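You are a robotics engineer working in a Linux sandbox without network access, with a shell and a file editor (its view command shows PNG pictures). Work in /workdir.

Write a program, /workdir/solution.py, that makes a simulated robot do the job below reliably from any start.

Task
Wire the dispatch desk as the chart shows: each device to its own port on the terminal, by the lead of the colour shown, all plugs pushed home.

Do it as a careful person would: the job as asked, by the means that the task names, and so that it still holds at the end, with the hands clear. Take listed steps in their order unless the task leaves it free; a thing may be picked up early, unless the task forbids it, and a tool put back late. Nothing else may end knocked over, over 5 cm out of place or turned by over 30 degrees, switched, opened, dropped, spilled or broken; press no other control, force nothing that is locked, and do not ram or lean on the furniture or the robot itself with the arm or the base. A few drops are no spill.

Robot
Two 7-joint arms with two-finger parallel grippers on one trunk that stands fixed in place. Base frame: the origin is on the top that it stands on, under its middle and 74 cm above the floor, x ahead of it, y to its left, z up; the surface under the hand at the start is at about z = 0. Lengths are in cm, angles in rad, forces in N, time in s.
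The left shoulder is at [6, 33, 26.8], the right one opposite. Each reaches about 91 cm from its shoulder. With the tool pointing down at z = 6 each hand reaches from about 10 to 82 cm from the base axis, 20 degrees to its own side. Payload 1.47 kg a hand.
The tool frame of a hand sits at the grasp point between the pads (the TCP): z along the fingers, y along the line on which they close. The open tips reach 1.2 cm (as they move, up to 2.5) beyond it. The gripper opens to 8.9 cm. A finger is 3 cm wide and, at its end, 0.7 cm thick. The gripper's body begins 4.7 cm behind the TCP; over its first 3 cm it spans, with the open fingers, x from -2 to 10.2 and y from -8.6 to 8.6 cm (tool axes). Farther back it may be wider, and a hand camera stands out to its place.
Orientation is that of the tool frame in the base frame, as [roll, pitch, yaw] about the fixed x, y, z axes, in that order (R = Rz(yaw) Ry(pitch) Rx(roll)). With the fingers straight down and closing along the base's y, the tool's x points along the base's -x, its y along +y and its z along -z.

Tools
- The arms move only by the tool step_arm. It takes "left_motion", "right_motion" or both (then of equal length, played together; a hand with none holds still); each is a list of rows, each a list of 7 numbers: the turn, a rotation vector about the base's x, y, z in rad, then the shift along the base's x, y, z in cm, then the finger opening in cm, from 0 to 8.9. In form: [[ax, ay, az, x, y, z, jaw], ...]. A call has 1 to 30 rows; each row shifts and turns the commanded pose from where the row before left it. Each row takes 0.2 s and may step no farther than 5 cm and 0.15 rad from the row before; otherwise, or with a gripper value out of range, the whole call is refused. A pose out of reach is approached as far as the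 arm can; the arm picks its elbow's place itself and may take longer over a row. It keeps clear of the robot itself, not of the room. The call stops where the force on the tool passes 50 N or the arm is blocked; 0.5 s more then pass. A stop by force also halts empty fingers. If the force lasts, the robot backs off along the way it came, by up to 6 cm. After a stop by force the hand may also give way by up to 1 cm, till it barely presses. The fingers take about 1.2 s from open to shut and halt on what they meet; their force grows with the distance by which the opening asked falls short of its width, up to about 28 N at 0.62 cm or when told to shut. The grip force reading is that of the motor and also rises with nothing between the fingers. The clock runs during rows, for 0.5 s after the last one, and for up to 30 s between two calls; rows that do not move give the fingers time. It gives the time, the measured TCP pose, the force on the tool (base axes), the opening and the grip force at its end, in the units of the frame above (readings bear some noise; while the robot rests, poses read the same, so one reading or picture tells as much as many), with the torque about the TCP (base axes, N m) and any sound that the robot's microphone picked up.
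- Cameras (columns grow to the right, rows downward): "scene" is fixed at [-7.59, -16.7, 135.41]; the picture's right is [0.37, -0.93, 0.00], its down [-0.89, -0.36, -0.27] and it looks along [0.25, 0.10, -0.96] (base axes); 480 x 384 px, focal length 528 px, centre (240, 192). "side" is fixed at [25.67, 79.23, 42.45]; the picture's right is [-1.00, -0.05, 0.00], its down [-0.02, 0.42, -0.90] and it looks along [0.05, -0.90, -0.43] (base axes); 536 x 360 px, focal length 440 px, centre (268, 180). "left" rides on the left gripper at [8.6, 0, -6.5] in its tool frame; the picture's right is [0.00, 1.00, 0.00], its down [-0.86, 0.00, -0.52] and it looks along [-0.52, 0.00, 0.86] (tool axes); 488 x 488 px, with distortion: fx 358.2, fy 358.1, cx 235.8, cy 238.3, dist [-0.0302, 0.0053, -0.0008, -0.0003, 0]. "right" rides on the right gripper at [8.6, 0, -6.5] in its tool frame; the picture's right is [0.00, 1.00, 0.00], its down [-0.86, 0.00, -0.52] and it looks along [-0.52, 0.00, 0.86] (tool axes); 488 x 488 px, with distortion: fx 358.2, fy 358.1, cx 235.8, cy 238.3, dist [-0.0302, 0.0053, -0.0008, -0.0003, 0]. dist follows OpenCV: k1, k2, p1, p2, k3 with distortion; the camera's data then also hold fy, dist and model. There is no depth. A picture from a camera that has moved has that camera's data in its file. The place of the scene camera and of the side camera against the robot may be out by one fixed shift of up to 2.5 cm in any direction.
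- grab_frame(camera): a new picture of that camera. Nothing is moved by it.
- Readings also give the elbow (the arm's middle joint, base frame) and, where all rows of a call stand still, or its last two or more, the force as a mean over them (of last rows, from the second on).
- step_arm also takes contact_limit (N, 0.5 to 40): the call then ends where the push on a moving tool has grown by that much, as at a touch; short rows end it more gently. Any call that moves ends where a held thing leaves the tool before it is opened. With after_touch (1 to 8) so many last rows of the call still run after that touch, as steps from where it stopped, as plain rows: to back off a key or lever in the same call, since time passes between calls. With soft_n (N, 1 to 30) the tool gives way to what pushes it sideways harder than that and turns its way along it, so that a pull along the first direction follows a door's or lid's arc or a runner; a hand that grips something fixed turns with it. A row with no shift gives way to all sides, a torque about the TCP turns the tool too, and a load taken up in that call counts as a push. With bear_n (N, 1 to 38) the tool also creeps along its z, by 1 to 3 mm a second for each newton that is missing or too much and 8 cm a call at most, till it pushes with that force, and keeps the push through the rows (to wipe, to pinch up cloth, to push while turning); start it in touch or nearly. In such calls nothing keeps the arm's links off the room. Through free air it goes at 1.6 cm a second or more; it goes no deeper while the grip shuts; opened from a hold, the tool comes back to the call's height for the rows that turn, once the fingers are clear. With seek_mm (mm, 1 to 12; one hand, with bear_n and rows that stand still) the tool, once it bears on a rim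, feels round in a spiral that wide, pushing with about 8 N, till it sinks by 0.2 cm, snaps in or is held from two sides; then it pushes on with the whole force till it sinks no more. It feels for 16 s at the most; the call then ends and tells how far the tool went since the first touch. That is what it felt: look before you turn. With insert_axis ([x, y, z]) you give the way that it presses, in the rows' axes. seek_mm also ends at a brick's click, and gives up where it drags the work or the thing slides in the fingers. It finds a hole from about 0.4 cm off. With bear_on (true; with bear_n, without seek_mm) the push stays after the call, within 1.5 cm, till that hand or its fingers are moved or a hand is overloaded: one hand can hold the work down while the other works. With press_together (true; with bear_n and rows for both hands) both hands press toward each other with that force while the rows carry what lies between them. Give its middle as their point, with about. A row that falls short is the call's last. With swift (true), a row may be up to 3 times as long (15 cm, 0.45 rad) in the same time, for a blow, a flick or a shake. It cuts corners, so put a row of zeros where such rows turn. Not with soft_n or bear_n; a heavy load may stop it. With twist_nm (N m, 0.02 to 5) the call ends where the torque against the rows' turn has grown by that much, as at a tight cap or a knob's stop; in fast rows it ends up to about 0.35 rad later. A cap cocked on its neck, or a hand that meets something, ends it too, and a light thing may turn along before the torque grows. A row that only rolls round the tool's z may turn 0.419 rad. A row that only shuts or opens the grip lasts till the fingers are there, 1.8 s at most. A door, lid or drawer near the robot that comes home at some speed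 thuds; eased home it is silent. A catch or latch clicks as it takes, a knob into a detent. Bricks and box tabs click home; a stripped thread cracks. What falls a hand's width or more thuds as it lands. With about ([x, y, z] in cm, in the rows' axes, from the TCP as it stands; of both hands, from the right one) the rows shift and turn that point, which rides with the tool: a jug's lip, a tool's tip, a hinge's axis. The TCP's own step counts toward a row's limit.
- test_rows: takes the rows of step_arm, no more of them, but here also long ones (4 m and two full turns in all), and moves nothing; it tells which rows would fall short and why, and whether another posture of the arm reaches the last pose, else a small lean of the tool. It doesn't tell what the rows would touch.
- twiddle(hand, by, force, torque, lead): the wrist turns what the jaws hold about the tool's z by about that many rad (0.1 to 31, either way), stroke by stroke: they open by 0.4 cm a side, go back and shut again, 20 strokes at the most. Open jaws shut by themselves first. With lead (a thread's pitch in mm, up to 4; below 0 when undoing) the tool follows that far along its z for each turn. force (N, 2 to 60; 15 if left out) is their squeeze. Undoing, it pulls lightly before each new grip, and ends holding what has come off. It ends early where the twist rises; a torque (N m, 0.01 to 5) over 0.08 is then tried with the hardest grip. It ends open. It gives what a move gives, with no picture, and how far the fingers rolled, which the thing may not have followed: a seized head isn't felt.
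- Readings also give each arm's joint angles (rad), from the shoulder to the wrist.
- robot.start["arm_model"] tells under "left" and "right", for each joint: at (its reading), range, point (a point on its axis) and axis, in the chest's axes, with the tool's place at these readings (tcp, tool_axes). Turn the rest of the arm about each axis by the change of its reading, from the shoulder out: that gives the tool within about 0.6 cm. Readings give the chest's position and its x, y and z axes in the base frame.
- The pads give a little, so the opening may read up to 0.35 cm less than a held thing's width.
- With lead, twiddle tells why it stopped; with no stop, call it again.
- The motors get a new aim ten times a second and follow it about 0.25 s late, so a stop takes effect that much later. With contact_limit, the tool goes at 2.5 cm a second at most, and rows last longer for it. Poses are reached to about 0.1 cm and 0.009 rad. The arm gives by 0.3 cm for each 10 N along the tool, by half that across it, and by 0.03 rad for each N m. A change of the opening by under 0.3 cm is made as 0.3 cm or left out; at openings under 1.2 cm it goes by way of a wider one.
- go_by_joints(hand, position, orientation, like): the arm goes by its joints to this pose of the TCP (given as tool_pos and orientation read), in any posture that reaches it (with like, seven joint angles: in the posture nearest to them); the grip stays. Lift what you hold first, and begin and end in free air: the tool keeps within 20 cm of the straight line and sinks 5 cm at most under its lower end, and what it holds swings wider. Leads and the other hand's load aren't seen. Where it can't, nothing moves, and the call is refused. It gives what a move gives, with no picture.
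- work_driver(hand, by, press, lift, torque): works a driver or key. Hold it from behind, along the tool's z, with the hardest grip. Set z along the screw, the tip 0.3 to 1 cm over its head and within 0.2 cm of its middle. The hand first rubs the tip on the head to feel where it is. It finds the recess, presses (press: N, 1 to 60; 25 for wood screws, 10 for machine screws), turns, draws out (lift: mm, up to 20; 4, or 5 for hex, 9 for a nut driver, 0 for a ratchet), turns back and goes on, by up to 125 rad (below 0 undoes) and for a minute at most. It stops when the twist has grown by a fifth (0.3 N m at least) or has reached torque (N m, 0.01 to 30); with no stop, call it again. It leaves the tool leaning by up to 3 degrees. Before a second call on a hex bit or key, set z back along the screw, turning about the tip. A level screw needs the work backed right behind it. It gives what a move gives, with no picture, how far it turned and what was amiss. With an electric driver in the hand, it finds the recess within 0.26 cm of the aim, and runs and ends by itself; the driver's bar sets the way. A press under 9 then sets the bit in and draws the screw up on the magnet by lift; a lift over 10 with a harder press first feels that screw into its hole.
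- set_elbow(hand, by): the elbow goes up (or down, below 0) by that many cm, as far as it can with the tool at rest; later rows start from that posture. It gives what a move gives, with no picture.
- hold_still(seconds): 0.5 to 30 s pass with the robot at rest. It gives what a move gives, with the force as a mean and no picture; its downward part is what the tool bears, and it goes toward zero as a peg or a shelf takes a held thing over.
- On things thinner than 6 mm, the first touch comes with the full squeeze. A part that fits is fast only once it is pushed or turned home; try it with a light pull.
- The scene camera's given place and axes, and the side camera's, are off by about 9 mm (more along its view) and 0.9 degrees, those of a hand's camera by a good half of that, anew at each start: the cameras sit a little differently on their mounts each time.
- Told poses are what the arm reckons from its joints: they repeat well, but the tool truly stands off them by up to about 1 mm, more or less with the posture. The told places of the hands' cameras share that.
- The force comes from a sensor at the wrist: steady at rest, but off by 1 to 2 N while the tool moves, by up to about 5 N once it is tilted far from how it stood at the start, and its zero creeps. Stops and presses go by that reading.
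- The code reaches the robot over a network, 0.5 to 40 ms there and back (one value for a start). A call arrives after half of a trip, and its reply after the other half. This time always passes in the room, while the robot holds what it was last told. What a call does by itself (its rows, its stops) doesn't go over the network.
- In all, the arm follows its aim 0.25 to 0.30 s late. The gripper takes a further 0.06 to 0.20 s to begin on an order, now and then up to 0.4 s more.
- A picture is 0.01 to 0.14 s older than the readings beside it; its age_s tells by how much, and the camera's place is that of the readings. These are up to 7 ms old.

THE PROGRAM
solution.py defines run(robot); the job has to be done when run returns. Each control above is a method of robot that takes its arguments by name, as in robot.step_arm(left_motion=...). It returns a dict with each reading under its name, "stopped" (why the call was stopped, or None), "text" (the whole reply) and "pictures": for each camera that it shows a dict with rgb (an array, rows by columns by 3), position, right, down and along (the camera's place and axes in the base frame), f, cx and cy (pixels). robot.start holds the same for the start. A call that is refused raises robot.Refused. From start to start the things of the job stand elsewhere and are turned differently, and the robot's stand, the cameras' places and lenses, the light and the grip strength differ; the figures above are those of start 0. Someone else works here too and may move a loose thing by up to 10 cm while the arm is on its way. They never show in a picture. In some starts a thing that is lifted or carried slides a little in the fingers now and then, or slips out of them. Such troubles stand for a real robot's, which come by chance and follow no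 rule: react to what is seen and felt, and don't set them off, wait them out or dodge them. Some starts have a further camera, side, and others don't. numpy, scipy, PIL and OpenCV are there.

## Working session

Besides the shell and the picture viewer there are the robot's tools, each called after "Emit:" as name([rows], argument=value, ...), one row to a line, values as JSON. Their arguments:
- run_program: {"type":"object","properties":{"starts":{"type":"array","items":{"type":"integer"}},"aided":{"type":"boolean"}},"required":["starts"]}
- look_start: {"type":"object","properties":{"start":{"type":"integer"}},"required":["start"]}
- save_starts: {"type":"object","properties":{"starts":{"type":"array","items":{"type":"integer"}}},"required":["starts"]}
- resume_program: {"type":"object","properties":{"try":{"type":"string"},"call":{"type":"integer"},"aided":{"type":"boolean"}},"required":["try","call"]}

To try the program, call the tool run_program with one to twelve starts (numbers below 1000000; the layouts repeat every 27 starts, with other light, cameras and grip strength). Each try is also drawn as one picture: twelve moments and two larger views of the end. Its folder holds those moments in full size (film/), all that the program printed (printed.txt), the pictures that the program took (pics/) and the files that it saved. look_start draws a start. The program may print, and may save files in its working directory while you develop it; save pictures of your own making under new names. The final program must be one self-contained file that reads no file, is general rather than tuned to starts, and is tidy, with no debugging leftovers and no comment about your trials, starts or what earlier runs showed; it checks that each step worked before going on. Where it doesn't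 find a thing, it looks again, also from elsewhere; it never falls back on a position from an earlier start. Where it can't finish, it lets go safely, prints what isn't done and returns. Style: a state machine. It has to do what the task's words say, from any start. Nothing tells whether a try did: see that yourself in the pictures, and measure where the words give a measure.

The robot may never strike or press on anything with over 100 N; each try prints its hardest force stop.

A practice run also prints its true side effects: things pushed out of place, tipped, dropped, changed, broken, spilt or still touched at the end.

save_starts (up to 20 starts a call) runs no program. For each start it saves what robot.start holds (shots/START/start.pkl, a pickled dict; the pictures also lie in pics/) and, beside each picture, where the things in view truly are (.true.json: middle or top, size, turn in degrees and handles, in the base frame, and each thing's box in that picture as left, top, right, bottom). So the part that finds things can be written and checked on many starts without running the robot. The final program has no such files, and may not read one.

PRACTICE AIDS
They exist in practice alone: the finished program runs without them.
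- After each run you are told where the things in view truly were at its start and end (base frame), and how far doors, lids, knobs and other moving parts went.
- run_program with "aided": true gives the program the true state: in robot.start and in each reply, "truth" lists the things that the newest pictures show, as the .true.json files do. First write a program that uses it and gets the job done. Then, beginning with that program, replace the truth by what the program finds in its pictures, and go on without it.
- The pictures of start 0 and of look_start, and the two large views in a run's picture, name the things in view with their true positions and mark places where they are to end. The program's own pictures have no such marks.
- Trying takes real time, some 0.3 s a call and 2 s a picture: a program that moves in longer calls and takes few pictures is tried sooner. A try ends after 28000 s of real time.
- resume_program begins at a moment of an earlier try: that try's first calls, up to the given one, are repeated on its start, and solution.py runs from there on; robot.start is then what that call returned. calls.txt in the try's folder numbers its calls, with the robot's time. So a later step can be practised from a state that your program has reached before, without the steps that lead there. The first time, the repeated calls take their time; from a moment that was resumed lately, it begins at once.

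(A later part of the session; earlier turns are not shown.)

```bash
cd /workdir && cat src/f_model.py src/g_plan.py
```

```text
# ------------------------------------------------------------------- models of lead and hand

STIFFNESS = 2000.0       # a cable's bending stiffness, and ...
PLUG_DRAG = 30.0         # ... a plug's friction and ...
PIN_DRAG = 150.0         # ... the friction under a seated lead, all against the friction of 1 cm of cable
DEVICE_HEIGHT = 14.0
GRIP_JAW = 2.6
GRIP_LEAN = np.radians(12)
GRIP_BACK = 0.6          # the pads' middle stands this far behind the middle of the plug's body
LIFT = 5.0               # clears the seated plugs
TURN_ROLLS = np.radians((-6, 54))
WRIST_HEIGHT = 27.0      # above the finger tips

# Corners of the hand at GRIP_JAW: forward, sideways and up from the middle of the finger tips.
HAND_CORNERS = np.array([(ahead, sign * aside, above) for sign in (1, -1) for aheads, aside, above in (
    ((-1.6, 1.6), 2.0, 0.0), ((-0.8, 0.8), 2.75, 0.8), ((-1.7, 1.7), 3.4, 3.8), ((-2.0, 2.0), 6.3, 6.8),
    ((-3.7, 3.7), 3.0, 9.5), ((-2.0, 2.0), 6.3, 9.5), ((5.8,), 2.0, 11.5), ((-11.0,), 2.0, 9.5),
    ((-11.0, 5.8), 4.0, 15.0), ((-5.0, 5.0), 5.0, 22.0), ((-5.0, 5.0), 5.0, 30.0)) for ahead in aheads])


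def refined(lines, times):
    """Polylines (along the last axis but one) with each stretch cut into so many parts."""
    count = lines.shape[-2]
    marks = np.linspace(0, count - 1, (count - 1) * times + 1)
    weights = np.maximum(0, 1 - np.abs(marks[:, None] - np.arange(count)))
    return weights @ lines


def directions(nodes):
    steps = np.diff(nodes, axis=-2)
    return np.unwrap(np.arctan2(steps[..., 1], steps[..., 0]))


def dragged(nodes, held, tracks, seated, pins):
    """The shapes that a lead takes while one of its nodes is led along each of the tracks.

    The lead is a stiff rod that slides on the desk. tracks holds x, y and the turn since the
    start for each step; seated lists the nodes that sit in a socket; pins is a tree of the
    points at which other leads press it down.
    """
    count = len(nodes) - 1
    length = np.linalg.norm(np.diff(nodes, axis=0), axis=1).mean()
    start = directions(nodes)
    index = np.arange(count + 1)
    lever = length * ((index[:count] < index[:, None]) * 1.0 - (index[:count] < held))
    bending = np.diff(np.eye(count), axis=0)
    bending = STIFFNESS / length * bending.T @ bending
    friction = np.r_[PLUG_DRAG, np.full(count - 1, length), PLUG_DRAG]
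    clamp, turning = np.zeros(count), np.zeros(count)
    for node in (held, *seated):
        friction *= 0.1 + 0.9 * ramp(np.abs(index - node) * length, 6.0, 14.0)
        clamp[min(node, count - 1)] = 20 * STIFFNESS
    turning[min(held, count - 1)] = 1
    anchored = np.isin(index, seated)
    angles = np.tile(start, (len(tracks), 1))
    shapes = [np.tile(nodes, (len(tracks), 1, 1))]
    for step in tracks.transpose(1, 0, 2)[1:]:
        rest = np.where(anchored[:, None], nodes, shapes[-1])
        drag = friction + PIN_DRAG * ramp(pins.query(rest, distance_upper_bound=length)[0], length, 0.0)
        for _ in range(5):
            slip = step[:, None, :2] + lever @ flat_unit(angles) - rest
            weights = np.where(anchored, 60.0, drag / (np.linalg.norm(slip, axis=2) + 0.15))
            pull = lever.T @ (weights[..., None] * slip)
            slope = (np.sum(pull * flat_unit(angles + np.pi / 2), 2) + angles @ bending
                     + clamp * (angles - start - turning * step[:, 2:]))
            curve = (lever.T * weights[:, None]) @ lever * np.cos(angles[:, None] - angles[..., None])
            curve += bending + np.eye(count) * (clamp + np.linalg.norm(pull, axis=2))[:, None]
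            angles = angles - np.linalg.solve(curve, slope[..., None])[..., 0]
        shapes.append(step[:, None, :2] + lever @ flat_unit(angles))
    return np.stack(shapes, 1)


def grip_poses(spots, lean=0.0, roll=0.0, floor=0.1, back=0.0):
    """Tool poses for gripping at spots (x, y, heading), with the lowest corner of a finger at floor."""
    height = floor + FINGER_HALF_WIDTH * np.sin(lean) + (GRIP_JAW / 2 + 0.7) * abs(np.sin(roll))
    offset = [-back, 0, height] - tip_reach(2 * BODY_HALF[1]) * tool_axes(0.0, lean, roll)[:, 2]
    heading = spots[..., 2]
    places = spots[..., :2] + offset[0] * flat_unit(heading) + offset[1] * flat_unit(heading + np.pi / 2)
    return np.stack(np.broadcast_arrays(places[..., 0], places[..., 1], offset[2], heading, lean, roll), -1)


def turning_poses(spots, way):
    """The poses in which a hand that twists a cable takes it and lets it go."""
    return np.stack([grip_poses(spots, roll=way * roll, floor=floor) for roll, floor in zip(TURN_ROLLS, (0, -0.2))], -2)


def hand_points(poses, corners):
    turns = Rotation.from_euler("ZXY", poses.reshape(-1, 6)[:, [3, 5, 4]] * [1, 1, -1]).as_matrix()
    points = (corners - [0, 0, tip_reach(GRIP_JAW)]) @ turns.transpose(0, 2, 1)
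    return poses[..., None, :3] + points.reshape(poses.shape[:-1] + (-1, 3))


def hand_room(poses, row):
    """How far the hand stays from the devices and from the robot's feet."""
    x, y, z = np.moveaxis(hand_points(poses, HAND_CORNERS), -1, 0)
    rooms = [np.max([row.face_x - x, z - DEVICE_HEIGHT, row.span[0] - y, y - row.span[1]], 0)]
    rooms += [np.hypot(x - foot[0], y - foot[1]) - radius - 1.0 for foot, radius in FEET]
    return np.min(rooms, (0, -1))


def arm_strain(hand, poses):
    """0 for poses that an arm takes with ease, 1 and more for those at the end of its range."""
    wrist = hand_points(poses, np.array([[0.0, 0.0, WRIST_HEIGHT]]))[..., 0, :2]
    reach = np.linalg.norm(wrist - BASE[hand], axis=-1)
    corners = hand_points(poses, HAND_CORNERS)[..., :2]
    spare = np.min([np.linalg.norm(corners - part[OTHER[hand]], axis=-1) for part in (BASE, SHOULDER)], (0, -1))
    twist = np.degrees(SIDE[hand] * (poses[..., 3] - np.arctan2(*np.moveaxis(wrist - BASE[hand], -1, 0)[::-1])))
    return (2 * ramp(reach, 20.5, 17.0) + 2 * ramp(reach, 67, 73) + 2 * ramp(spare, 8.5, 6.5)
            + 0.3 * ramp(twist, 0, -45) + 2 * ramp(twist, -45, -70) + 2 * ramp(twist, 260, 350))


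# ----------------------------------------------------------------------------------- planning

SHIFT_COST = 0.7
IDLE_SHIFT = 2.2         # added to the cost of a shift that gains next to nothing
AIM_GAP = 4.0            # from the plug's body to the device, where the aim is taken
SWEEP = 0.5              # the cost of dragging a cable across another lead's loose plug
HOOK = 1.0               # the cost of drawing a plug through under a seated cable that hangs low
BURIAL = 4.0             # the cost of a seated lead that lies on a loose one close to the devices

# Shifts that are weighed, as x, y and turn: short ones all round, and long pulls toward a plug's own side.
SHIFTS = np.array([[*(far * flat_unit(way)), turn] for far, turn in ((5, 0), (10, -0.5), (10, 0.5), (17, 0))
                   for way in np.radians(np.arange(0, 360, 30))])
PULLS = np.array([[x, y, 0.0] for x in (-12, -6, 0, 6, 12) for y in (22, 30, 38)])
DOUBTS = np.array([[0, 0, 0], [-1, 0, -0.25], [-1, 0, 0.25]])    # how a plug may lie off its expected spot


@dataclass
class Move:
    """One grip and carry: into a socket, or to a better place on the desk."""
    cost: float
    hand: str
    lead: Lead
    plug: Plug               # None for a grip on the cable
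    spot: np.ndarray         # x, y and the hand's heading at the grip
    style: dict              # the arguments of grip_poses
    way: np.ndarray          # the spots through which the grip is carried
    lift: float
    shape: np.ndarray        # how the lead is expected to lie afterwards
    socket: Socket = None    # the socket to plug into
    turn_for: Socket = None  # the socket whose plug is rolled over by twisting the cable ...
    turn: int = 0            # ... and the way, about the cable's run from the left plug to the right

    @property
    def grip(self):
        return grip_poses(self.spot, **self.style)

    @property
    def carry(self):
        return [moved(step, z=self.lift) for step in grip_poses(np.vstack([self.spot, self.way[1:]]), **self.style)]

    @property
    def ending(self):
        if self.turn_for:
            return turning_poses(self.spot, -np.sign(self.style["roll"]))[-1]
        return moved(self.carry[-1], x=AIM_GAP, z=-LIFT / 2) if self.socket else moved(self.carry[-1], z=-self.lift)

    def grips_like(self, other):
        return self.hand == other.hand and np.abs(self.grip[3:] - other.grip[3:]).max() < 0.15


@dataclass
class Setback:
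    """A move that has been tried, and how much it speaks against the same grip or the same carry."""
    move: Move
    weight: float
    at_grip: bool

    def against(self, move):
        tried = self.move
        if move.lead.colour != tried.lead.colour:
            return 0.0
        weary = 0.0
        if move.socket is None and tried.socket is None and not move.turn_for:
            weary = 0.12 + 0.8 * ramp(np.linalg.norm(move.shape - tried.lead.nodes, axis=1).mean(), 5.0, 2.0)
        if np.linalg.norm(move.spot[:2] - tried.spot[:2]) > 2.5:
            return weary
        if self.at_grip:
            return weary + self.weight * (2.0 if move.grips_like(tried) else 1.2)
        if move.socket is not tried.socket:
            return weary
        same_way = np.linalg.norm((move.way - tried.way)[:, :2], axis=1).max() < 4.0
        return weary + self.weight * (1.0 + 0.5 * same_way + 0.5 * move.grips_like(tried))


class Planner:
    """Weighs the next moves. Costs count roughly the further moves that they are likely to cause."""

    def __init__(self, row, leads, setbacks):
        self.row = row
        self.setbacks = setbacks
        self.leads = leads
        self.trees = {lead.colour: cKDTree(lead.path[:, :2]) for lead in leads}

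    def moves(self):
        """All the moves worth trying, the best first."""
        moves = []
        for lead in self.leads:
            for end in lead.loose_ends:
                if lead.plugs[end].quality:
                    moves += self.priced(lead, (self.turnings if self.misfit(lead, end) else self.insertions)(lead, end))
        waiting = min(moves, key=lambda move: move.cost).lead if moves else None
        for lead in self.leads:
            for move in self.priced(lead, self.shifts(lead, waiting)) if lead.loose_ends else []:
                move.cost += IDLE_SHIFT * (move.cost > -0.15)
                moves.append(move)
        return sorted(moves, key=lambda move: move.cost)

    def priced(self, lead, moves):
        """The moves, with their costs counted from the lead's present trouble and raised by setbacks."""
        present = self.trouble(lead, lead.nodes[None], lead.loose_ends)[0]
        for move in moves:
            move.cost += sum(setback.against(move) for setback in self.setbacks) - present
            yield move

    def others(self, lead):
        return [other for other in self.leads if other is not lead]

    def covers(self, lead):
        """The seated leads that lie on a lead."""
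        return [other for other in self.others(lead) if other.colour in lead.under and other.seated_ends]

    def misfit(self, lead, end):
        """Whether a plug has to be rolled over before it will go in."""
        return self.row.of(lead.colour)[end].misses >= 2

    def distance(self, other, points):
        return self.trees[other.colour].query(points, distance_upper_bound=8.0)[0]

    def nearest(self, other, points):
        """How far another lead is from the points, and how high it runs there if it is within a finger's sweep."""
        gaps, index = self.trees[other.colour].query(points, distance_upper_bound=3.5)
        return gaps, np.r_[other.path[:, 2], 0][index]

    def plug_spots(self, lead, shapes, end):
        """Where the plug at one end of the shapes lies; its heading counts the turn that it needs."""
        angles = directions(shapes)
        chord = shapes[..., -1, :] - shapes[..., 0, :]
        bearing = np.arctan2(chord[..., 0], -chord[..., 1]) - np.pi / 2
        excess = angles.mean(-1) - bearing
        for seated in lead.seated_ends:
            excess = angles[..., -1] if seated else angles[..., 0] + np.pi
        angles = angles - 2 * np.pi * np.round(excess / (2 * np.pi))[..., None]
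        heading = angles[..., -1] if end else angles[..., 0] + np.pi
        return np.concatenate([shapes[..., -end, :], heading[..., None]], -1)

    def clutter(self, lead, spots, back, doubt):
        """How much other leads hinder the fingers at the spots: those that lie flat, and those that stand higher."""
        flat, high = np.zeros(len(spots)), np.zeros(len(spots))
        for other in self.others(lead):
            points = other.solid
            offsets = points[:, :2] - spots[:, None, :2]
            along = np.abs(np.sum(offsets * flat_unit(spots[:, None, 2]), 2) + back)
            aside = np.abs(np.sum(offsets * flat_unit(spots[:, None, 2] + np.pi / 2), 2))
            raised = points[:, 2] > 0.55
            gap = np.maximum(along - FINGER_HALF_WIDTH, aside - np.where(points[:, 2] > 1.2, 2.6, 2.0))
            near = ramp(gap, 0.45 + doubt, 0.15 - 0.5 * doubt)
            on_top = (other.colour in lead.under) & (aside < 0.6)
            flat = np.maximum(flat, near.max(1))
            high = np.maximum(high, (near * (raised | on_top)).max(1))
        return flat, high

    def plug_trouble(self, lead, shapes, end):
        """How hard it would be to take the plug at one end of the shapes straight to its socket."""
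        spots = self.plug_spots(lead, shapes, end)
        astray = 0.2 * np.maximum(self.row.overhang(spots) + 5, 0)
        if self.misfit(lead, end):
            return astray + np.min([costs for costs, *_ in self.twists(lead, shapes, end)], 0).clip(max=2.0)
        poses = grip_poses(spots + DOUBTS[:, None], GRIP_LEAN, back=GRIP_BACK)
        strain = np.min([arm_strain(hand, poses) for hand in HANDS], 0)
        awkward = np.interp(strain, (0, 1, 1.9, 4), (0, 0.7, 2.3, 2.6)).mean(0)
        flat, high = self.clutter(lead, spots, GRIP_BACK, 1.5)
        room = hand_room(poses[0], self.row)
        parts = np.array([awkward, 1.5 * ramp(room, 2.5, -0.5), 0.2 * flat + 1.2 * high])
        return 0.7 * parts.max(0) + 0.3 * parts.sum(0) + astray + 0.2 * np.maximum(-room, 0)

    def twists(self, lead, shapes, end):
        """The ways to roll over the plug at one end of the shapes: costs, hand, spots, the cable's and the hand's way."""
        for held in (NODES - 3, NODES - 4, NODES - 5) if end else (2, 3, 4):
            spots = np.c_[shapes[:, held], wrap(directions(shapes)[:, held - 1:held + 1].mean(1))]
            hindrance = 1.5 * sum(self.clutter(lead, spots, 0.0, 0.5)) + 0.2 * (held % 2 == 0)
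            for half_turns, turn in product((-1, 0, 1), self.row.of(lead.colour)[end].turns):
                grips, way = spots + [0, 0, np.pi * half_turns], -turn if half_turns else turn
                poses = turning_poses(grips, way)
                room = hand_room(poses, self.row).min(1)
                costs = hindrance + 1.5 * ramp(room, 2.5, 0.5) + 0.1 * np.maximum(-room, 0)
                for hand in HANDS:
                    yield costs + arm_strain(hand, poses).max(1), hand, grips, turn, way

    def pull(self, lead, shapes, end):
        """How far a plug has to go toward its own side; below 0 it would be pushed against its cable."""
        return (1 - 2 * end) * (self.row.of(lead.colour)[end].place[1] - shapes[..., -end, 1])

    def depth(self, points):
        """1 for points close to the devices, where seated cables hang in the air, 0 for those well out."""
        return ramp(points[..., 0], self.row.face_x - 18, self.row.face_x - 9)

    def in_the_way(self, points, lead):
        """How deep the points lie in the place that a lead will take once both its plugs are in."""
        left, right = (socket.place[1] for socket in self.row.of(lead.colour))
        return np.max(self.depth(points) * (points[..., 1] < left + 2) * (points[..., 1] > right - 2), -1, initial=0.0)

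    def trouble(self, lead, shapes, loose):
        """What a lead that lies in the shapes with these ends loose would still cost, itself and the others."""
        points = refined(shapes, 5)
        depth = self.depth(points)
        cost = ramp(points[:, 8:-8, 0].max(1), self.row.face_x - 5, self.row.face_x)
        troubles = {end: self.plug_trouble(lead, shapes, end) for end in loose}
        if len(loose) == 1:
            cost += 0.5 + troubles[loose[0]] + 0.4 * depth[:, -loose[0]]
        elif loose:
            pulls = [self.pull(lead, shapes, end) for end in loose]
            cost += np.min([troubles[end] + troubles[1 - end] * (0.2 + 0.8 * ramp(pulls[end], 12.0, 0.0))
                            + 2.5 * ramp(pulls[end], -8.0, -24.0) for end in loose], 0)
            cost += 1.2 * depth.mean(1) + 0.4 * depth.max(1)
        for other in self.others(lead):
            crossings = ramp(self.distance(other, points), 1.5, 0.4)
            beneath = other.colour in lead.under
            seated = bool(other.seated_ends) if beneath else len(loose) < 2
            cover = np.max(crossings * (0.55 + BURIAL * depth if seated else 0.25), 1)
            if loose if beneath else other.loose_ends:
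                doomed = self.in_the_way(other.path[other.path[:, 2] < 0.9], lead) * (seated and not beneath)
                cost += np.maximum(cover, BURIAL * doomed)
            for end in other.loose_ends:
                offsets = points - other.plugs[end].centre[:2]
                weight = (1.0 if other.seated_ends else 0.5) * (2 - len(loose) / 2)
                cost += 0.8 * weight * ramp(np.linalg.norm(offsets, axis=2).min(1), 4.0, 1.5)
                if not loose:
                    swept = np.unwrap(np.arctan2(offsets[..., 1], offsets[..., 0]))
                    cost += 0.4 * weight * (np.abs(swept[:, -1] - swept[:, 0]) > np.pi)
        return cost

    def relief(self, lead, shapes, waiting):
        """What a shift gains by making way for the lead that waits, and by moving plugs that could not be taken."""
        gain = np.zeros(len(shapes))
        if waiting and waiting is not lead and not lead.seated_ends:
            before, after = (self.in_the_way(refined(nodes, 3), waiting) for nodes in (lead.nodes, shapes))
            gain += BURIAL * (before - after)
        for end in lead.loose_ends:
            place = lead.plugs[end].centre[:2]
            failed = sum(setback.weight for setback in self.setbacks if setback.move.lead.colour == lead.colour
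                         and np.linalg.norm(setback.move.spot[:2] - place) < 2.5)
            failed += 2.0 * (not lead.plugs[end].quality)
            gain += min(failed, 2.5) * ramp(np.linalg.norm(shapes[:, -end] - place, axis=1), 2.0, 8.0)
        return gain

    def risk(self, lead, held, films, lifts):
        """What may go wrong while a lead is lifted and dragged through the shapes of each film."""
        overhang = np.maximum(self.row.overhang(films).max(2), 0)
        cost = 2 * (overhang.max(1) - overhang[:, 0])
        carried, points = refined(films[:, :, held], 4), refined(films, 3)
        aloft = np.abs(np.linspace(0, 1, points.shape[2]) - held / (NODES - 1)) * lead.length < 1.6 * lifts[:, None]
        tails = [end for end in lead.loose_ends if end * (NODES - 1) != held]
        for other in self.others(lead):
            if other.colour in lead.under:
                covered = lead.path[self.distance(other, lead.path[:, :2]) < 0.5, :2]
                nearest = np.linalg.norm(covered - films[0, 0, held], axis=1).min(initial=20.0)
                cost += 0.2 + ramp(lifts, 1.5, LIFT) * ramp(nearest, 14.0, 6.0) * (1.0 if other.loose_ends else 0.5)
                cost += (1.2 if other.seated_ends else 0.5) * (self.distance(other, carried).min(1) < 0.6)
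            for end in other.loose_ends:
                gaps = np.linalg.norm(points - other.plugs[end].centre[:2], axis=3)
                swept = ramp(np.where(aloft[:, None], 9.0, gaps).min(2), 2.2, 1.2)
                cost += SWEEP * (swept.max(1) - swept[:, 0])
            for end in tails:
                gaps, heights = self.nearest(other, refined(films[:, :, -end], 3))
                if other in self.covers(lead):
                    snag = 0.3 + HOOK * ramp(heights, 2.2, 1.2)
                else:
                    snag = 0.12 + 0.4 * ramp(heights, 0.4, 2.0)
                cost += np.max(ramp(gaps, 2.0, 1.0) * snag, 1)
        for end in tails:
            trail = films[:, :, -end]
            cost += ramp(trail[..., 0].max(1) - np.maximum(trail[:, 0, 0], self.row.face_x - 4), 0.0, 4.0)
            for foot, radius in FEET:
                cost += 0.5 * ramp(np.linalg.norm(trail[:, 1:] - foot, axis=2).min(1), radius + 2, radius - 1)
        return cost

    def tautness(self, lead, held, tracks):
        """How much tighter than is good the cable between a seated plug and the grip would be drawn."""
        worst = np.zeros(len(tracks))
        for end in lead.seated_ends:
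            boot = lead.plugs[end].centre[:2] - [BOOT_END, 0]
            length = abs(held / (NODES - 1) - end) * lead.length - 2 * BOOT_END
            away = directions(lead.nodes)[min(held, NODES - 2)] + np.pi * (1 - end)
            slack = length - np.linalg.norm(tracks[..., :2] + BOOT_END * flat_unit(away + tracks[..., 2]) - boot, axis=2)
            worst = np.minimum(slack[:, 0], 3.0) - slack.min(1)
        return np.maximum(worst, 0)

    def outcomes(self, lead, held, ways, loose):
        """Cost, lift and final shape of a lead for each way of the held node."""
        tracks = refined(ways - [0, 0, ways[0, 0, 2]], 10)
        pins = [other.path[other.path[:, 2] < 0.7, :2] for other in self.covers(lead)]
        films = dragged(lead.nodes, held, tracks, [end * (NODES - 1) for end in lead.seated_ends],
                        cKDTree(np.vstack([np.empty((0, 2)), *pins])))
        low = loose == lead.loose_ends and (lead.under or 0 < held < NODES - 1)
        lifts = np.full(len(ways), 2.0 if low else LIFT)
        for other in self.others(lead):
            lifts = np.maximum(lifts, self.nearest(other, tracks[..., :2])[1].max(1) + 1.4)
        travel = np.linalg.norm(np.diff(ways[..., :2], axis=1), axis=2).sum(1)
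        costs = (self.trouble(lead, films[:, -1], loose) + self.risk(lead, held, films, lifts)
                 + self.tautness(lead, held, tracks) + 0.003 * travel)
        return costs, lifts, films[:, -1]

    def offers(self, lead, plug, ways, style, costs, lifts, shapes, socket=None):
        """The best few of the ways for each hand that can take the grip."""
        room = hand_room(grip_poses(ways[0, 0], **style), self.row)
        if room < 0.15:
            return
        carries = grip_poses(refined(ways, 5), **style) + lifts[:, None, None] * np.eye(6)[2]
        costs = costs + ramp(room, 0.6, 0.15) + 3 * ramp(hand_room(carries[:, 1:], self.row).min(1), 0.6, -0.4)
        if socket is None:
            costs = costs + 3 * ramp(hand_room(grip_poses(ways[:, -1], **style), self.row), 1.0, 0.0)
        for hand in HANDS:
            strain = arm_strain(hand, carries).max(1)
            for best in np.argsort(costs + strain)[:3]:
                if strain[best] < 1.8:
                    yield Move(costs[best] + strain[best], hand, lead, plug, ways[best, 0], style,
                               ways[best], lifts[best], shapes[best], socket)

    def insertions(self, lead, end):
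        plug, socket, side = lead.plugs[end], self.row.of(lead.colour)[end], 1 - 2 * end
        heading = self.plug_spots(lead, lead.nodes, end)[2]
        start = np.r_[plug.centre[:2], heading + wrap(plug.heading - heading)]
        goal = np.array([socket.place[0] - BODY_HALF[0] - AIM_GAP, socket.place[1], 0.0])
        ways = [np.linspace(start, goal, 4)]
        for depth in (9, 13, 17, 21, 25):
            for beyond in (-10, 0, 8, 16):
                turn = np.array([self.row.face_x - depth, goal[1] + side * beyond, 0.6 * start[2]])
                lane = np.array([turn[0], start[1] + np.clip((turn[1] - start[1]) / 3, -10, 10), start[2]])
                ways.append([start, lane, turn, goal])
        ways = np.array(ways)
        home = np.concatenate([ways, ways[:, -1:] + [AIM_GAP, 0, 0]], 1)
        costs, *rest = self.outcomes(lead, end * (NODES - 1), home, [e for e in lead.loose_ends if e != end])
        if not lead.seated_ends:
            costs += 4 * ramp(self.pull(lead, lead.nodes, end), -8.0, -24.0) - 0.6
        flat, high = (part[0] for part in self.clutter(lead, start[None], GRIP_BACK, 0.0))
        floor = max(plug.centre[2] - BODY_HALF[2], 0.45 if flat > 0.2 else 0.1)
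        style = dict(lean=GRIP_LEAN, floor=floor, back=GRIP_BACK)
        return self.offers(lead, plug, ways, style, costs + 0.15 * flat + 2 * high - 0.5, *rest, socket)

    def turnings(self, lead, end):
        nodes, socket = lead.nodes, self.row.of(lead.colour)[end]
        staying = self.trouble(lead, nodes[None], lead.loose_ends)[0]
        for (cost,), hand, (spot,), turn, way in self.twists(lead, nodes[None], end):
            if hand_room(turning_poses(spot, way), self.row).min() > 0.8 and cost < 2.0:
                yield Move(staying + cost - 1.5, hand, lead, None, spot, dict(roll=way * TURN_ROLLS[0], floor=0.0),
                           np.array([spot, spot]), LIFT, nodes, turn_for=socket, turn=turn)

    def shifts(self, lead, waiting):
        nodes = lead.nodes
        for held in (0, 2, 3, 4, 5, 6, 7, 8, 9, 10, 12):
            end = {0: 0, NODES - 1: 1}.get(held)
            plug = None if end is None else lead.plugs[end]
            if any(abs(held - end * (NODES - 1)) < 5 for end in lead.seated_ends) or (plug and not plug.quality):
                continue
            if plug:
                start, steps = np.r_[plug.centre[:2], plug.heading], np.vstack([SHIFTS, PULLS * (1 - 2 * end)])
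            else:
                start, steps = np.r_[nodes[held], directions(nodes)[held - 1:held + 1].mean()], SHIFTS
            ways = np.stack([np.tile(start, (len(steps), 1)), start + steps], 1)
            costs, lifts, shapes = self.outcomes(lead, held, ways, lead.loose_ends)
            flat, high = (part[0] for part in self.clutter(lead, start[None], 0.0, 0.0))
            costs += SHIFT_COST - self.relief(lead, shapes, waiting) + 2 * high + (0.15 * flat if plug else 0.25 + 2 * flat)
            for end in lead.loose_ends:
                inward = (nodes[held] - nodes[-end]) / max(np.linalg.norm(nodes[held] - nodes[-end]), 1.0)
                costs += 0.05 * np.maximum(-steps[:, :2] @ inward, 0)
            for heading in wrap(start[2]) + np.pi * np.array([-1, 0, 1]):
                for roll in np.radians((0, -16, 16, -22, 22, -28, 28) if plug else (0,)):
                    floor = 0.08 if not plug else 0.45 if flat > 0.2 and not roll else 0.1
                    yield from self.offers(lead, plug, ways + [0, 0, heading - start[2]], dict(roll=roll, floor=floor),
                                           costs + 1.5 * roll ** 2, lifts, shapes)
```

```bash
cd /workdir && cat dev/x_log.py dev/x_run.py dev/lg.sh dev/ins.sh; cat dev/seq.py | head -60
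```

```text
# ---- development logging
import pickle, time
LOG = open('log.txt', 'w', buffering=1)
np.set_printoptions(precision=2, suppress=True, linewidth=200)
def log(*a): print(*a, file=LOG)
class Spy:
    def __init__(s, robot):
        s._r = robot; s.start = robot.start; s.Refused = robot.Refused; s.n = 0; s.last = robot.start; s.tag = ''; s.calls = 0
        if 'left' not in s.start.get('pictures', {}) or 'right' not in s.start['pictures']:
            s.start = {**s.start, 'pictures': {h: robot.grab_frame(camera=h)['pictures'][h] for h in HANDS}}
    def grab_frame(s, camera):
        r = s._r.grab_frame(camera=camera); s.calls += 1
        pic = dict(r['pictures'][camera])
        name = f'p{s.n:03d}_{camera}{"_" + s.tag if s.tag else ""}'; s.n += 1
        rgb = pic.pop('rgb'); pic['png'] = cv2.imencode('.png', np.asarray(rgb)[..., ::-1])[1]
        pickle.dump(dict(pic=pic, state={k: v for k, v in s.last.items() if k not in ('pictures', 'truth')}, truth=r.get('truth')), open(name + '.pkl', 'wb'))
        log('   pic', name)
        return r
    def test_rows(s, **kw):
        s.calls += 1
        s.tested = 'refused'; r = s._r.test_rows(**kw); s.tested = r['text']
        return r
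    def __getattr__(s, name):
        f = getattr(s._r, name)
        def call(**kw):
            t = time.time(); l = s.last = f(**kw); s.calls += 1
            hands = [h for h in HANDS if h + '_motion' in kw or kw.get('hand') == h]
            opts = {k: v for k, v in kw.items() if 'motion' not in k}
            for h in hands:
                ax = Rotation.from_euler('xyz', l[h + '_orientation']).as_matrix()
                hd, rl, dp = Rotation.from_matrix(ax @ tool_axes(0.0).T).as_euler('ZXY', degrees=True)
                log(f"   #{s.calls} [{l['clock']}] {name if name != 'step_arm' else ''}{h[0]} {l[h+'_tool_pos']} h{hd:.1f} l{-dp:.1f} r{rl:.1f} F{l[h+'_ft_force']} w{l[h+'_gripper_width']} q{np.round(l[h+'_joint angles'],1).tolist()} {opts or ''} {l['stopped'] or ''} ({time.time()-t:.0f}s)")
            extra = [t for t in l['text'].split('\n') if t.strip() and not t.startswith(('clock', 'left_', 'right_', 'chest', 'left joints', 'right joints'))]
            if extra: log('       ', extra)
            return l
        return call


import copy, traceback
def _wrap(name):
    f = getattr(Job, name)
    def g(self):
        spy = self.rig.robot; spy.tag = name; t = time.time()
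        log(f'== {name}')
        out = f(self) if name != 'look' or time.time() - T0 < CAP else State.FINISH
        if name == 'survey':
            pickle.dump(dict(self.rig.mount), open('mounts.pkl', 'wb')); log('   sockets', [s.place.round(2).tolist() for s in self.row.sockets] if self.row else None)
        if name == 'look':
            log('   leads', [(l.colour, round(float(l.length), 1), l.loose_ends, l.under or '', [round(float(p.quality), 2) for p in l.plugs]) for l in self.leads])
        if name == 'plan' and out == State.APPROACH:
            m = self.move
            tag = f"{m.lead.colour[0]}{'I' if m.socket else 'T' if m.turn_for else 'p' if m.plug else 'c'}{m.hand[0].upper()}{abs(round(np.degrees(m.style.get('roll', 0)))) or ''}"
            log(f'   MOVE {self.rounds[State.PLAN]} {tag} cost {m.cost:.2f} way {(m.way * [1, 1, 57.3]).round(0).tolist()} style {({k: round(float(v), 2) for k, v in m.style.items()})} lift {m.lift:.1f} clock {spy.last["clock"]} real {time.time() - T0:.0f} call {spy.calls}')
            SEQ.append(tag)
            plain = lambda l: dict(colour=l.colour, path=l.path, under=l.under, plugs=[(p.centre, p.axes, p.socket is not None) for p in l.plugs])
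            pickle.dump(dict(sockets=[dict(vars(s)) for s in self.row.sockets], leads=[plain(l) for l in self.leads], pic=spy.n, tag=tag, colour=m.lead.colour, way=m.way, shape=m.shape, cost=m.cost), open(f'm{self.rounds[State.PLAN]:02d}.pkl', 'wb'))
        EXPECT = dict(approach=['grip'], grip=['carry'], carry=['aim', 'put_down', 'turn'], aim=['insert'], insert=['release'], check=['check', 'finish', 'look'], look=['plan'], plan=['approach'], survey=['chart'], chart=['look'], press=[])
        if name in EXPECT and out.value not in EXPECT[name]: SEQ.append(f'!{name}>{out.value}')
        elif name == 'insert' and not self.move.socket.snapped: SEQ.append('!nosnap')
        elif name == 'carry' and self.move.socket and out.value != 'aim': SEQ.append('!stop')
        return out
    setattr(Job, name, g)
CAP = 7500; SEQ = []; T0 = time.time()
for _s in State: _wrap(_s.value)
_fit = fit_plug
def fit_plug(views, colour, guess, spread):
    p = _fit(views, colour, guess, spread)
    if len(views) == 1:
        log('   fit', colour, 'q%.2f' % p.quality, p.centre, 'd', (p.centre - guess.centre) @ guess.axes, np.degrees(Rotation.from_matrix(guess.axes.T @ p.axes).as_rotvec()))
    return p
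_grip = fit_gripped_plug
def fit_gripped_plug(view, colour, guess):
    p = _grip(view, colour, guess)
    if colour == 'white':
        log('   fit', colour, 'q%.2f' % p.quality, p.centre, 'd', (p.centre - guess.centre) @ guess.axes, np.degrees(Rotation.from_matrix(guess.axes.T @ p.axes).as_rotvec()))
    return p
_reaches = Rig.reaches
def reaches(self, hand, path):
    ok = _reaches(self, hand, path)
    if not ok: log('   refused', hand, [(p * [1, 1, 1, 57.3, 57.3, 57.3]).round().astype(int).tolist() for p in path[-7:]], self.robot.tested[:300])
    return ok
Rig.reaches = reaches
def run(robot):
    spy = Spy(robot)
    try:
        Job(spy).run()
    except Exception:
        log(traceback.format_exc()); print(traceback.format_exc()[-400:])
    print(' '.join(SEQ), 'clock %.0f real %.0f' % (spy.last['clock'], time.time() - T0))
#!/bin/bash
# lg.sh run move lines [skip]
f=/workdir/runs/$1/log.txt; n=$(grep -n "MOVE $2 " $f | cut -d: -f1)
sed -n "$n,\$p" $f | grep -v "pic p" | grep -v "^        \[.stopped in row [0-9]* (.* hand): the force on the tool changed" | grep -v refused | sed "s/ q\[[^]]*\]//; s/{.contact_limit.*}/CL/; s/, 'insert_axis.*}/}/; s/stopped in row \([0-9]*\) ([a-z]* hand): /STOP\1 /; s/the force on the tool changed by.*/touch/; s/  ([0-9]*s)$//; s/ style.*//; s/^ *//" | head -$3 | tail -n +${4:-1} | cut -c1-${W:-140}
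#!/bin/bash
# ins.sh run move nlines: from the aim on
f=/workdir/runs/$1/log.txt; n=$(grep -n "MOVE $2 " $f | cut -d: -f1)
sed -n "$n,\$p" $f | sed -n '/== aim/,$p' | grep -v "go_by_joints\|stops so far[^']*'\]$" | sed "s/ q\[[^]]*\]//; s/{.contact_limit.: \([0-9.]*\)}/CL\1/; s/, 'insert_axis.*}/}/; s/stopped in row \([0-9]*\) ([a-z]* hand): /STOP\1 /g; s/the force on the tool changed by.*/touch/; s/; the commanded pose.*//; s/ ([0-9]*s)$//; s/^ *//; s/'stops so far[^']*', //" | grep -v '^\["STOP\|^\[.STOP' | head -$3 | cut -c1-${W:-150}
"""seq.py run first last [cols] [scale]: desk pictures before each move with the plan drawn on them"""
import sys,re; sys.path.insert(0,'/workdir/dev')
from data import *
def load(S,f):
    d=pickle.load(open(f,'rb')); so=[S.Socket(**{k:v for k,v in s.items() if k!="turn"}) for s in d["sockets"]]; row=S.Row(so); leads=[]
    for l in d['leads']:
        leads.append(S.Lead(l['colour'],[S.Plug(c,a,socket=row.of(l['colour'])[e] if st else None) for e,(c,a,st) in enumerate(l['plugs'])],l['path'],set(l['under'])))
    return d,row,leads
def looks(S,run,pic,n=6):
    m=pickle.load(open(run+'/mounts.pkl','rb'))
    fs=[f for f in sorted(glob.glob(run+'/p*_look.pkl')) if int(re.search(r'/p(\d+)_',f).group(1))<pic]
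    fs.sort(key=lambda f:int(re.search(r'/p(\d+)_',f).group(1)))
    return [view(S,f,m) for f in fs[-n:]]
def desk(S,run,k,res=0.2,marks=True):
    d,row,leads=load(S,f'{run}/m{k:02d}.pkl'); im,px=draw_desk(S,looks(S,run,d['pic']),[],row.middle,res)
    if marks:
        cv2.polylines(im,[np.array([px(p) for p in d['way']])],False,(255,0,255),1); cv2.circle(im,px(d['way'][0]),7,(255,0,255),1)
        for p in d['shape']: cv2.circle(im,px(p),1,(0,0,0),-1)
    miss=''.join(c[0] for c in S.COLOURS if c not in [l.colour for l in leads])
    return im[5:,20:-20],f"{k} {d['tag']} {d['cost']:.1f} {'-'+miss if miss else ''}"
if __name__=='__main__':
    S=lib(); run='/workdir/runs/'+sys.argv[1]; ks=[k for k in range(int(sys.argv[2]),int(sys.argv[3])+1) if os.path.exists(f'{run}/m{k:02d}.pkl')]
    res=float(sys.argv[5]) if len(sys.argv)>5 else 0.2
    ims,labs=zip(*[desk(S,run,k,res) for k in ks]); montage([i.copy() for i in ims],int(sys.argv[4]) if len(sys.argv)>4 else 3,1.0,'/workdir/dev/v/m.png',labels=labs)
```

```bash
cd /workdir && python3 dev/seq.py 025_start43 1 12 3 0.28 && grep -E "MOVE" runs/025_start43/log.txt | cut -c1-150 | sed 's/style.*//' | head -32; tail -2 runs/025_start43/printed.txt
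```

```text
   MOVE 1 gpL22 cost -2.17 way [[10.0, 1.0, 109.0], [19.0, 16.0, 109.0]] 
   MOVE 2 rpR16 cost -1.52 way [[33.0, 9.0, -103.0], [24.0, 4.0, -74.0]] 
   MOVE 3 bcR cost -1.15 way [[31.0, -18.0, -103.0], [21.0, -18.0, -74.0]] 
   MOVE 4 wpR28 cost -1.46 way [[36.0, -1.0, -91.0], [31.0, 8.0, -120.0]] 
   MOVE 5 wcR cost -0.75 way [[32.0, -23.0, -76.0], [27.0, -26.0, -76.0]] 
   MOVE 6 ypR cost -0.79 way [[23.0, -5.0, -107.0], [15.0, -10.0, -78.0]] 
   MOVE 7 bcL cost -1.12 way [[27.0, 4.0, 60.0], [19.0, 9.0, 88.0]] 
   MOVE 8 wIR cost -0.73 way [[29.0, -32.0, -80.0], [30.0, -31.0, -53.0], [32.0, -30.0, -27.0], [33.0, -29.0, 0.0]] 
   MOVE 9 wIL cost -0.56 way [[30.0, 3.0, 74.0], [30.0, 3.0, 74.0], [30.0, 2.0, 44.0], [33.0, -6.0, 0.0]] 
   MOVE 10 rIR cost -2.18 way [[23.0, 2.0, -103.0], [26.0, -8.0, -103.0], [26.0, -27.0, -62.0], [33.0, -19.0, 0.0]] 
   MOVE 11 ypR cost -3.59 way [[28.0, 8.0, -90.0], [28.0, 18.0, -119.0]] 
   MOVE 12 ypL cost -3.24 way [[28.0, 8.0, 90.0], [28.0, 18.0, 62.0]] 
   MOVE 13 ypL16 cost -5.61 way [[28.0, 8.0, 90.0], [16.0, 46.0, 90.0]] 
   MOVE 14 ypR cost -2.49 way [[28.0, 8.0, 90.0], [28.0, 18.0, 61.0]] 
   MOVE 15 ycL cost -2.13 way [[28.0, 2.0, 84.0], [20.0, 16.0, 84.0]] 
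   MOVE 16 ypR16 cost -1.28 way [[28.0, 8.0, -92.0], [23.0, 17.0, -63.0]] 
   MOVE 17 bcL cost -0.68 way [[25.0, 5.0, -5.0], [16.0, 10.0, -33.0]] 
   MOVE 18 ycL cost -3.61 way [[28.0, 2.0, -96.0], [19.0, 16.0, -96.0]] 
   MOVE 19 ycR cost -2.30 way [[27.0, -2.0, -104.0], [22.0, 7.0, -75.0]] 
   MOVE 20 ypL28 cost -2.94 way [[25.0, 12.0, 95.0], [10.0, 20.0, 95.0]] 
   MOVE 21 ypL28 cost -1.99 way [[25.0, 11.0, 95.0], [10.0, 20.0, 95.0]] 
   MOVE 22 ycR cost -1.52 way [[26.0, 5.0, -85.0], [21.0, 14.0, -113.0]] 
   MOVE 23 ypL16 cost -1.19 way [[25.0, 12.0, 95.0], [8.0, 12.0, 95.0]] 
   MOVE 24 ycL cost -1.15 way [[26.0, 5.0, 95.0], [21.0, 14.0, 67.0]] 
   MOVE 25 ypL cost -0.65 way [[25.0, 12.0, -84.0], [8.0, 12.0, -84.0]] 
   MOVE 26 rIL cost -0.77 way [[27.0, 8.0, 70.0], [29.0, 5.0, 47.0], [31.0, 1.0, 23.0], [33.0, -2.0, 0.0]] 
   MOVE 27 rcR cost -0.85 way [[23.0, 3.0, -123.0], [28.0, 0.0, -123.0]] 
   MOVE 28 rIL cost -1.80 way [[30.0, 5.0, 62.0], [31.0, 3.0, 41.0], [32.0, 1.0, 21.0], [33.0, -2.0, 0.0]] 
   MOVE 29 gIL cost 1.18 way [[19.0, 16.0, 103.0], [18.0, 16.0, 103.0], [18.0, 17.0, 62.0], [33.0, 17.0, 0.0]] 
   MOVE 30 ypR cost -0.55 way [[17.0, -12.0, -134.0], [12.0, -12.0, -134.0]] 
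   MOVE 31 ypR28 cost -2.70 way [[17.0, -12.0, -133.0], [12.0, -20.0, -104.0]] 
   MOVE 32 bcL cost -2.54 way [[24.0, 15.0, 175.0], [24.0, 25.0, 147.0]] 
Not done: no plug is home in the sockets for green at y = 5
gpL22 rpR16 bcR wpR28 wcR ypR bcL wIR wIL rIR ypR !grip>release ypL !grip>release ypL16 !grip>release ypR !grip>release ycL !grip>release ypR16 !grip>release bcL ycL !grip>release ycR ypL28 !grip>release ypL28 !grip>release ycR !grip>release ypL16 !grip>release ycL !grip>release ypL rIL !grip>release rcR rIL gIL ypR !grip>release ypR28 !grip>release bcL yIR bcR bpL bcL !grip>release bcL bpL bpR bcL gIR bIL bIL yIL gIL !approach>look gIR !approach>look gIL !approach>look gIR !approach>look gIL !approach>look gIR !approach>look gIL !approach>look gIR !approach>look gIL !approach>look gIR !approach>look gIL !approach>look gIR !approach>look gcR !grip>release gcL !grip>release gIL !approach>look gcR !approach>look gIR !approach>look gcR !grip>release gcL gcL !grip>release gcR gpL28 !grip>release gcL !grip>release gcR !grip>release gIL !approach>look !plan>finish clock 2408 real 6513
```

View /workdir/dev/v/m.png

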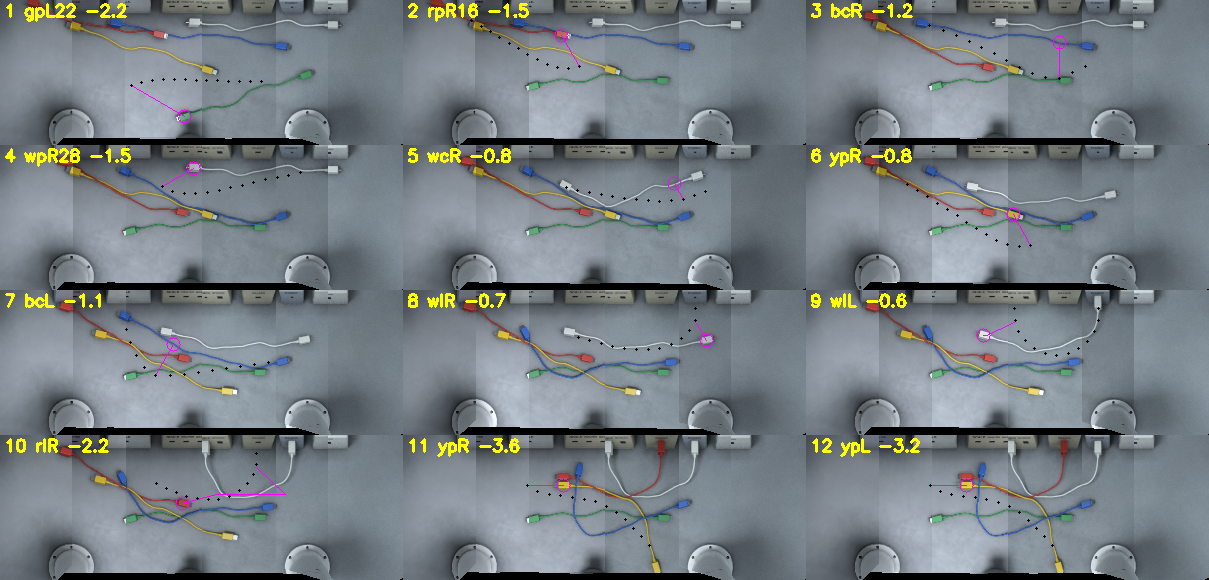

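```bash
cd /workdir && for m in 11 12 13 14 15 16; do W=170 dev/lg.sh 025_start43 $m 14 | grep -v "^==\|go_by" | head -9; echo; done
```

```text
MOVE 11 ypR cost -3.59 way [[28.0, 8.0, -90.0], [28.0, 18.0, -119.0]]
#314 [511.3] r [28.45, 8.02, 9.75] h-90.3 l0.1 r0.2 F[0.1, 0.0, -0.9] w2.56 
fit yellow q0.64 [28.33  7.41  0.84] d [-0.69  0.13  0.22] [ 0.07 -1.81 -0.49]
#316 [514.9] r [28.36, 7.42, 4.08] h-90.3 l0.1 r0.3 F[-0.2, -0.3, 0.4] w2.53 CL STOP15 touch
#317 [515.6] r [28.36, 7.42, 4.09] h-90.3 l0.1 r0.3 F[0.3, -0.1, -0.3] w2.56 
#318 [516.4] r [28.36, 7.42, 4.09] h-90.3 l0.1 r0.3 F[0.4, -0.1, -0.6] w2.56 
#319 [518.1] r [28.35, 7.43, 11.1] h-90.8 l0.2 r-0.1 F[0.3, 0.1, -0.7] w2.56 
#320 [519.5] r [28.38, 7.34, 25.08] h-90.7 l-0.0 r0.1 F[0.0, -0.3, -0.9] w2.56 

MOVE 12 ypL cost -3.24 way [[28.0, 8.0, 90.0], [28.0, 18.0, 62.0]]
#335 [543.9] l [28.4, 8.14, 9.82] h90.0 l-0.1 r-0.0 F[-0.5, -0.5, 0.0] w2.64 
fit yellow q1.00 [28.3   8.08  0.79] d [-0.04  0.13  0.09] [ 0.62  1.86 -0.69]
#337 [547.4] l [28.32, 8.17, 4.1] h89.5 l-0.1 r-0.1 F[-0.6, -0.1, 1.5] w2.64 CL STOP15 touch
#338 [548.7] l [28.32, 8.17, 4.11] h89.5 l-0.1 r-0.1 F[-0.5, -0.6, 0.5] w2.32 
#339 [549.4] l [28.32, 8.17, 4.11] h89.5 l-0.1 r-0.1 F[-0.5, -0.6, 0.4] w2.32 
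#340 [551.2] l [28.29, 8.18, 11.09] h89.5 l-0.1 r-0.1 F[-0.5, -0.5, -0.1] w2.32 
#341 [552.7] l [28.34, 8.12, 25.08] h89.5 l-0.2 r-0.1 F[-0.5, -0.4, -0.1] w2.32 

MOVE 13 ypL16 cost -5.61 way [[28.0, 8.0, 90.0], [16.0, 46.0, 90.0]]
#356 [576.0] l [29.08, 8.11, 9.92] h89.8 l-0.2 r16.1 F[-0.4, -0.3, 0.1] w2.6 
fit yellow q0.69 [28.24  8.14  0.72] d [ 0.03  0.18 -0.02] [1.57 1.43 0.02]
#358 [579.4] l [28.85, 8.03, 4.48] h89.8 l-0.2 r16.1 F[-0.5, -0.3, 0.1] w2.6 CL STOP14 touch
#359 [580.7] l [28.86, 8.04, 4.48] h89.8 l-0.2 r16.1 F[-0.5, -0.3, 0.0] w2.28 
#360 [581.5] l [28.86, 8.03, 4.48] h89.8 l-0.2 r16.1 F[-0.5, -0.3, 0.1] w2.28 
#361 [583.2] l [28.91, 8.14, 11.5] h89.8 l-0.2 r16.0 F[-0.5, -0.2, 0.1] w2.28 
#362 [584.5] l [28.83, 8.18, 25.02] h89.8 l-0.2 r16.0 F[-0.5, -0.3, -0.1] w2.28 

MOVE 14 ypR cost -2.49 way [[28.0, 8.0, 90.0], [28.0, 18.0, 61.0]]
#377 [606.9] r [28.42, 8.04, 9.82] h89.7 l-0.1 r-0.0 F[-0.1, -0.1, -0.8] w2.6 
fit yellow q1.00 [28.34  8.02  0.84] d [-0.08  0.1   0.18] [ 0.2   1.63 -1.2 ]
#379 [610.4] r [28.3, 8.08, 4.14] h88.7 l-0.1 r-0.1 F[-0.2, -0.1, 0.0] w2.6 CL STOP15 touch
#380 [611.6] r [28.34, 7.99, 4.13] h88.7 l-0.1 r-0.1 F[0.2, -0.3, -0.7] w2.32 
#381 [612.4] r [28.34, 7.99, 4.13] h88.7 l-0.1 r-0.1 F[0.2, -0.1, -0.8] w2.32 
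#382 [614.1] r [28.28, 7.96, 11.1] h88.7 l-0.1 r-0.1 F[-0.1, -0.1, -1.0] w2.32 
#383 [615.5] r [28.35, 7.97, 25.05] h88.7 l-0.0 r-0.0 F[0.5, 0.4, -0.6] w2.32 

MOVE 15 ycL cost -2.13 way [[28.0, 2.0, 84.0], [20.0, 16.0, 84.0]]
#398 [637.9] l [28.07, 1.51, 9.46] h84.4 l0.1 r0.3 F[-0.1, -0.4, 0.2] w2.6 
#400 [642.0] l [27.99, 1.49, 2.87] h84.4 l0.1 r0.3 F[-0.5, 0.0, 1.4] w2.6 CL STOP17 touch
#401 [643.3] l [28.0, 1.5, 2.89] h84.4 l0.1 r0.2 F[0.1, -0.1, 0.7] w2.32 
#402 [644.0] l [28.0, 1.5, 2.89] h84.4 l0.1 r0.2 F[0.3, -0.1, 0.8] w2.32 
#403 [645.8] l [27.95, 1.49, 9.86] h84.4 l-0.0 r0.1 F[-0.2, -0.4, -0.1] w2.32 
#404 [647.1] l [27.92, 1.54, 24.96] h84.4 l-0.1 r-0.0 F[0.0, -0.2, 0.0] w2.32 
#407 [653.6] l [24.98, 9.52, 27.03] h0.1 l-19.8 r-0.0 F[0.1, -0.4, -0.1] w8.87 

MOVE 16 ypR16 cost -1.28 way [[28.0, 8.0, -92.0], [23.0, 17.0, -63.0]]
#419 [671.0] r [29.1, 8.1, 9.86] h-92.0 l0.1 r-16.2 F[0.0, 0.1, -0.9] w2.6 
fit yellow q0.66 [28.16  7.25  0.5 ] d [-0.87  0.27 -0.14] [ 3.71  1.92 -0.25]
#421 [674.5] r [28.79, 7.22, 4.47] h-91.9 l0.1 r-16.2 F[-0.7, 0.1, 0.3] w2.6 CL STOP14 touch
#422 [675.7] r [28.79, 7.22, 4.47] h-91.9 l0.1 r-16.2 F[0.0, 0.2, -0.9] w2.28 
#423 [676.5] r [28.79, 7.22, 4.47] h-91.9 l0.1 r-16.2 F[0.0, 0.2, -0.8] w2.28 
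#424 [678.2] r [28.82, 7.17, 11.53] h-92.0 l0.0 r-16.1 F[-0.3, 0.3, -1.0] w2.28 
#425 [679.6] r [28.76, 7.15, 24.94] h-92.0 l0.1 r-16.1 F[-0.5, -0.2, -1.1] w2.28 
```

```bash
cd /workdir && ls runs/025_start43/ | grep approach | sed -n 11,22p; cat dev/data.py | head -60; cat dev/multi.py; ls dev
```

```text
p090_right_approach.pkl
p097_left_approach.pkl
p104_left_approach.pkl
p111_right_approach.pkl
p118_left_approach.pkl
p125_right_approach.pkl
p132_left_approach.pkl
p139_left_approach.pkl
p146_right_approach.pkl
p153_left_approach.pkl
p160_left_approach.pkl
p167_right_approach.pkl
import sys,os; sys.path.insert(0,'/workdir/dev')
from ld import *
def mounts(S,run):
    f=run+'/mounts.pkl'
    if os.path.exists(f): return pickle.load(open(f,'rb'))
    m={}
    for h in ('left','right'):
        vs=[view(S,x) for x in sorted(glob.glob(run+f'/p*_{h}_front.pkl'))]
        m[h],q=S.calibrate_mount(vs); m[h+'q']=q
    pickle.dump(m,open(f,'wb')); return m
def views(S,run,tag):
    m=mounts(S,run)
    return [view(S,x,m) for x in sorted(glob.glob(run+f'/p*_{tag}.pkl'))]
RUNS=['/workdir/runs/008_start0']+[f'/workdir/runs/009_start{i}' for i in range(1,13)]
import json
NOSE=dict(yellow=1.3,white=1.0,red=.9,green=.9,blue=.9)
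def true_plugs(things,col):
    out=[]
    for t in things:
        if t['name']==col+' plug':
            h=np.radians(t['yaw']+90); out.append((np.array(t['centre'])+(1-NOSE[col])/2*np.array([np.cos(h),np.sin(h),0]),h,t))
    return out
COL=dict(red=(0,0,255),yellow=(0,220,255),green=(0,200,0),blue=(255,80,0),white=(255,255,255))
def draw_desk(S,vs,leads,y0,res=0.1):
    Y,X=np.meshgrid(np.arange(y0+62,y0-62,-res),np.arange(44,2,-res)); P=np.stack([X,Y,np.full_like(Y,.3)],-1)
    best=np.full(Y.shape,1e9); im=np.zeros(Y.shape+(3,),np.uint8)
    for v in vs:
        d=np.where(v.warp(v.clear_of_fingers(),P)>0,np.abs(Y-v.place[1]),1e9); k=d<best; best[k]=d[k]; im[k]=v.warp(v.rgb,P)[k]
    im=im[...,::-1].copy(); px=lambda p:(int((y0+62-p[1])/res),int((44-p[0])/res))
    for l in leads:
        if l is None: continue
        for p in l.path[::6]: cv2.circle(im,px(p),1,(0,0,0),-1)
        for p in l.plugs: cv2.arrowedLine(im,px(p.centre),px(p.centre+4*p.axes[:,0]),(255,0,255),1,tipLength=.3)
    return im,px
"""multi.py cols res RUN:first-last ...: desk pictures from several runs"""
import sys; sys.path.insert(0,'/workdir/dev')
from seq import *
S=lib(); ims=[];labs=[]
for a in sys.argv[3:]:
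    run,r=a.split(':'); f,l=map(int,r.split('-'))
    for k in range(f,l+1):
        if os.path.exists(f'/workdir/runs/{run}/m{k:02d}.pkl'):
            i,t=desk(S,'/workdir/runs/'+run,k,float(sys.argv[2])); ims.append(i.copy()); labs.append(run[-2:]+':'+t)
montage(ims,int(sys.argv[1]),1.0,'/workdir/dev/v/m.png',labels=labs)
ba.pkl
ba.py
base.py
build.py
burials.py
data.py
ed.py
fails.py
finger.py
finger2.py
geo.py
hand.pkl
ins.sh
lay.pkl
ld.py
lg.sh
mk_hand.py
mk_lay.py
mk_resume.py
mock.sh
mont.py
mounts.pkl
multi.py
near.py
pics.py
rolled.py
seq.py
src_014
src_021
src_022
src_025
t_ba.py
t_cal.py
t_hand.py
t_hand2.py
t_inhand.py
t_inhand2.py
t_inhand3.py
t_leads.py
t_move.py
t_plan.py
t_pre.py
t_refit.py
t_rod.py
t_sock2.py
t_white.py
v
x_collect.py
x_exp.py
x_log.py
x_res.py
x_run.py
x_state.py
x_turn.py
```

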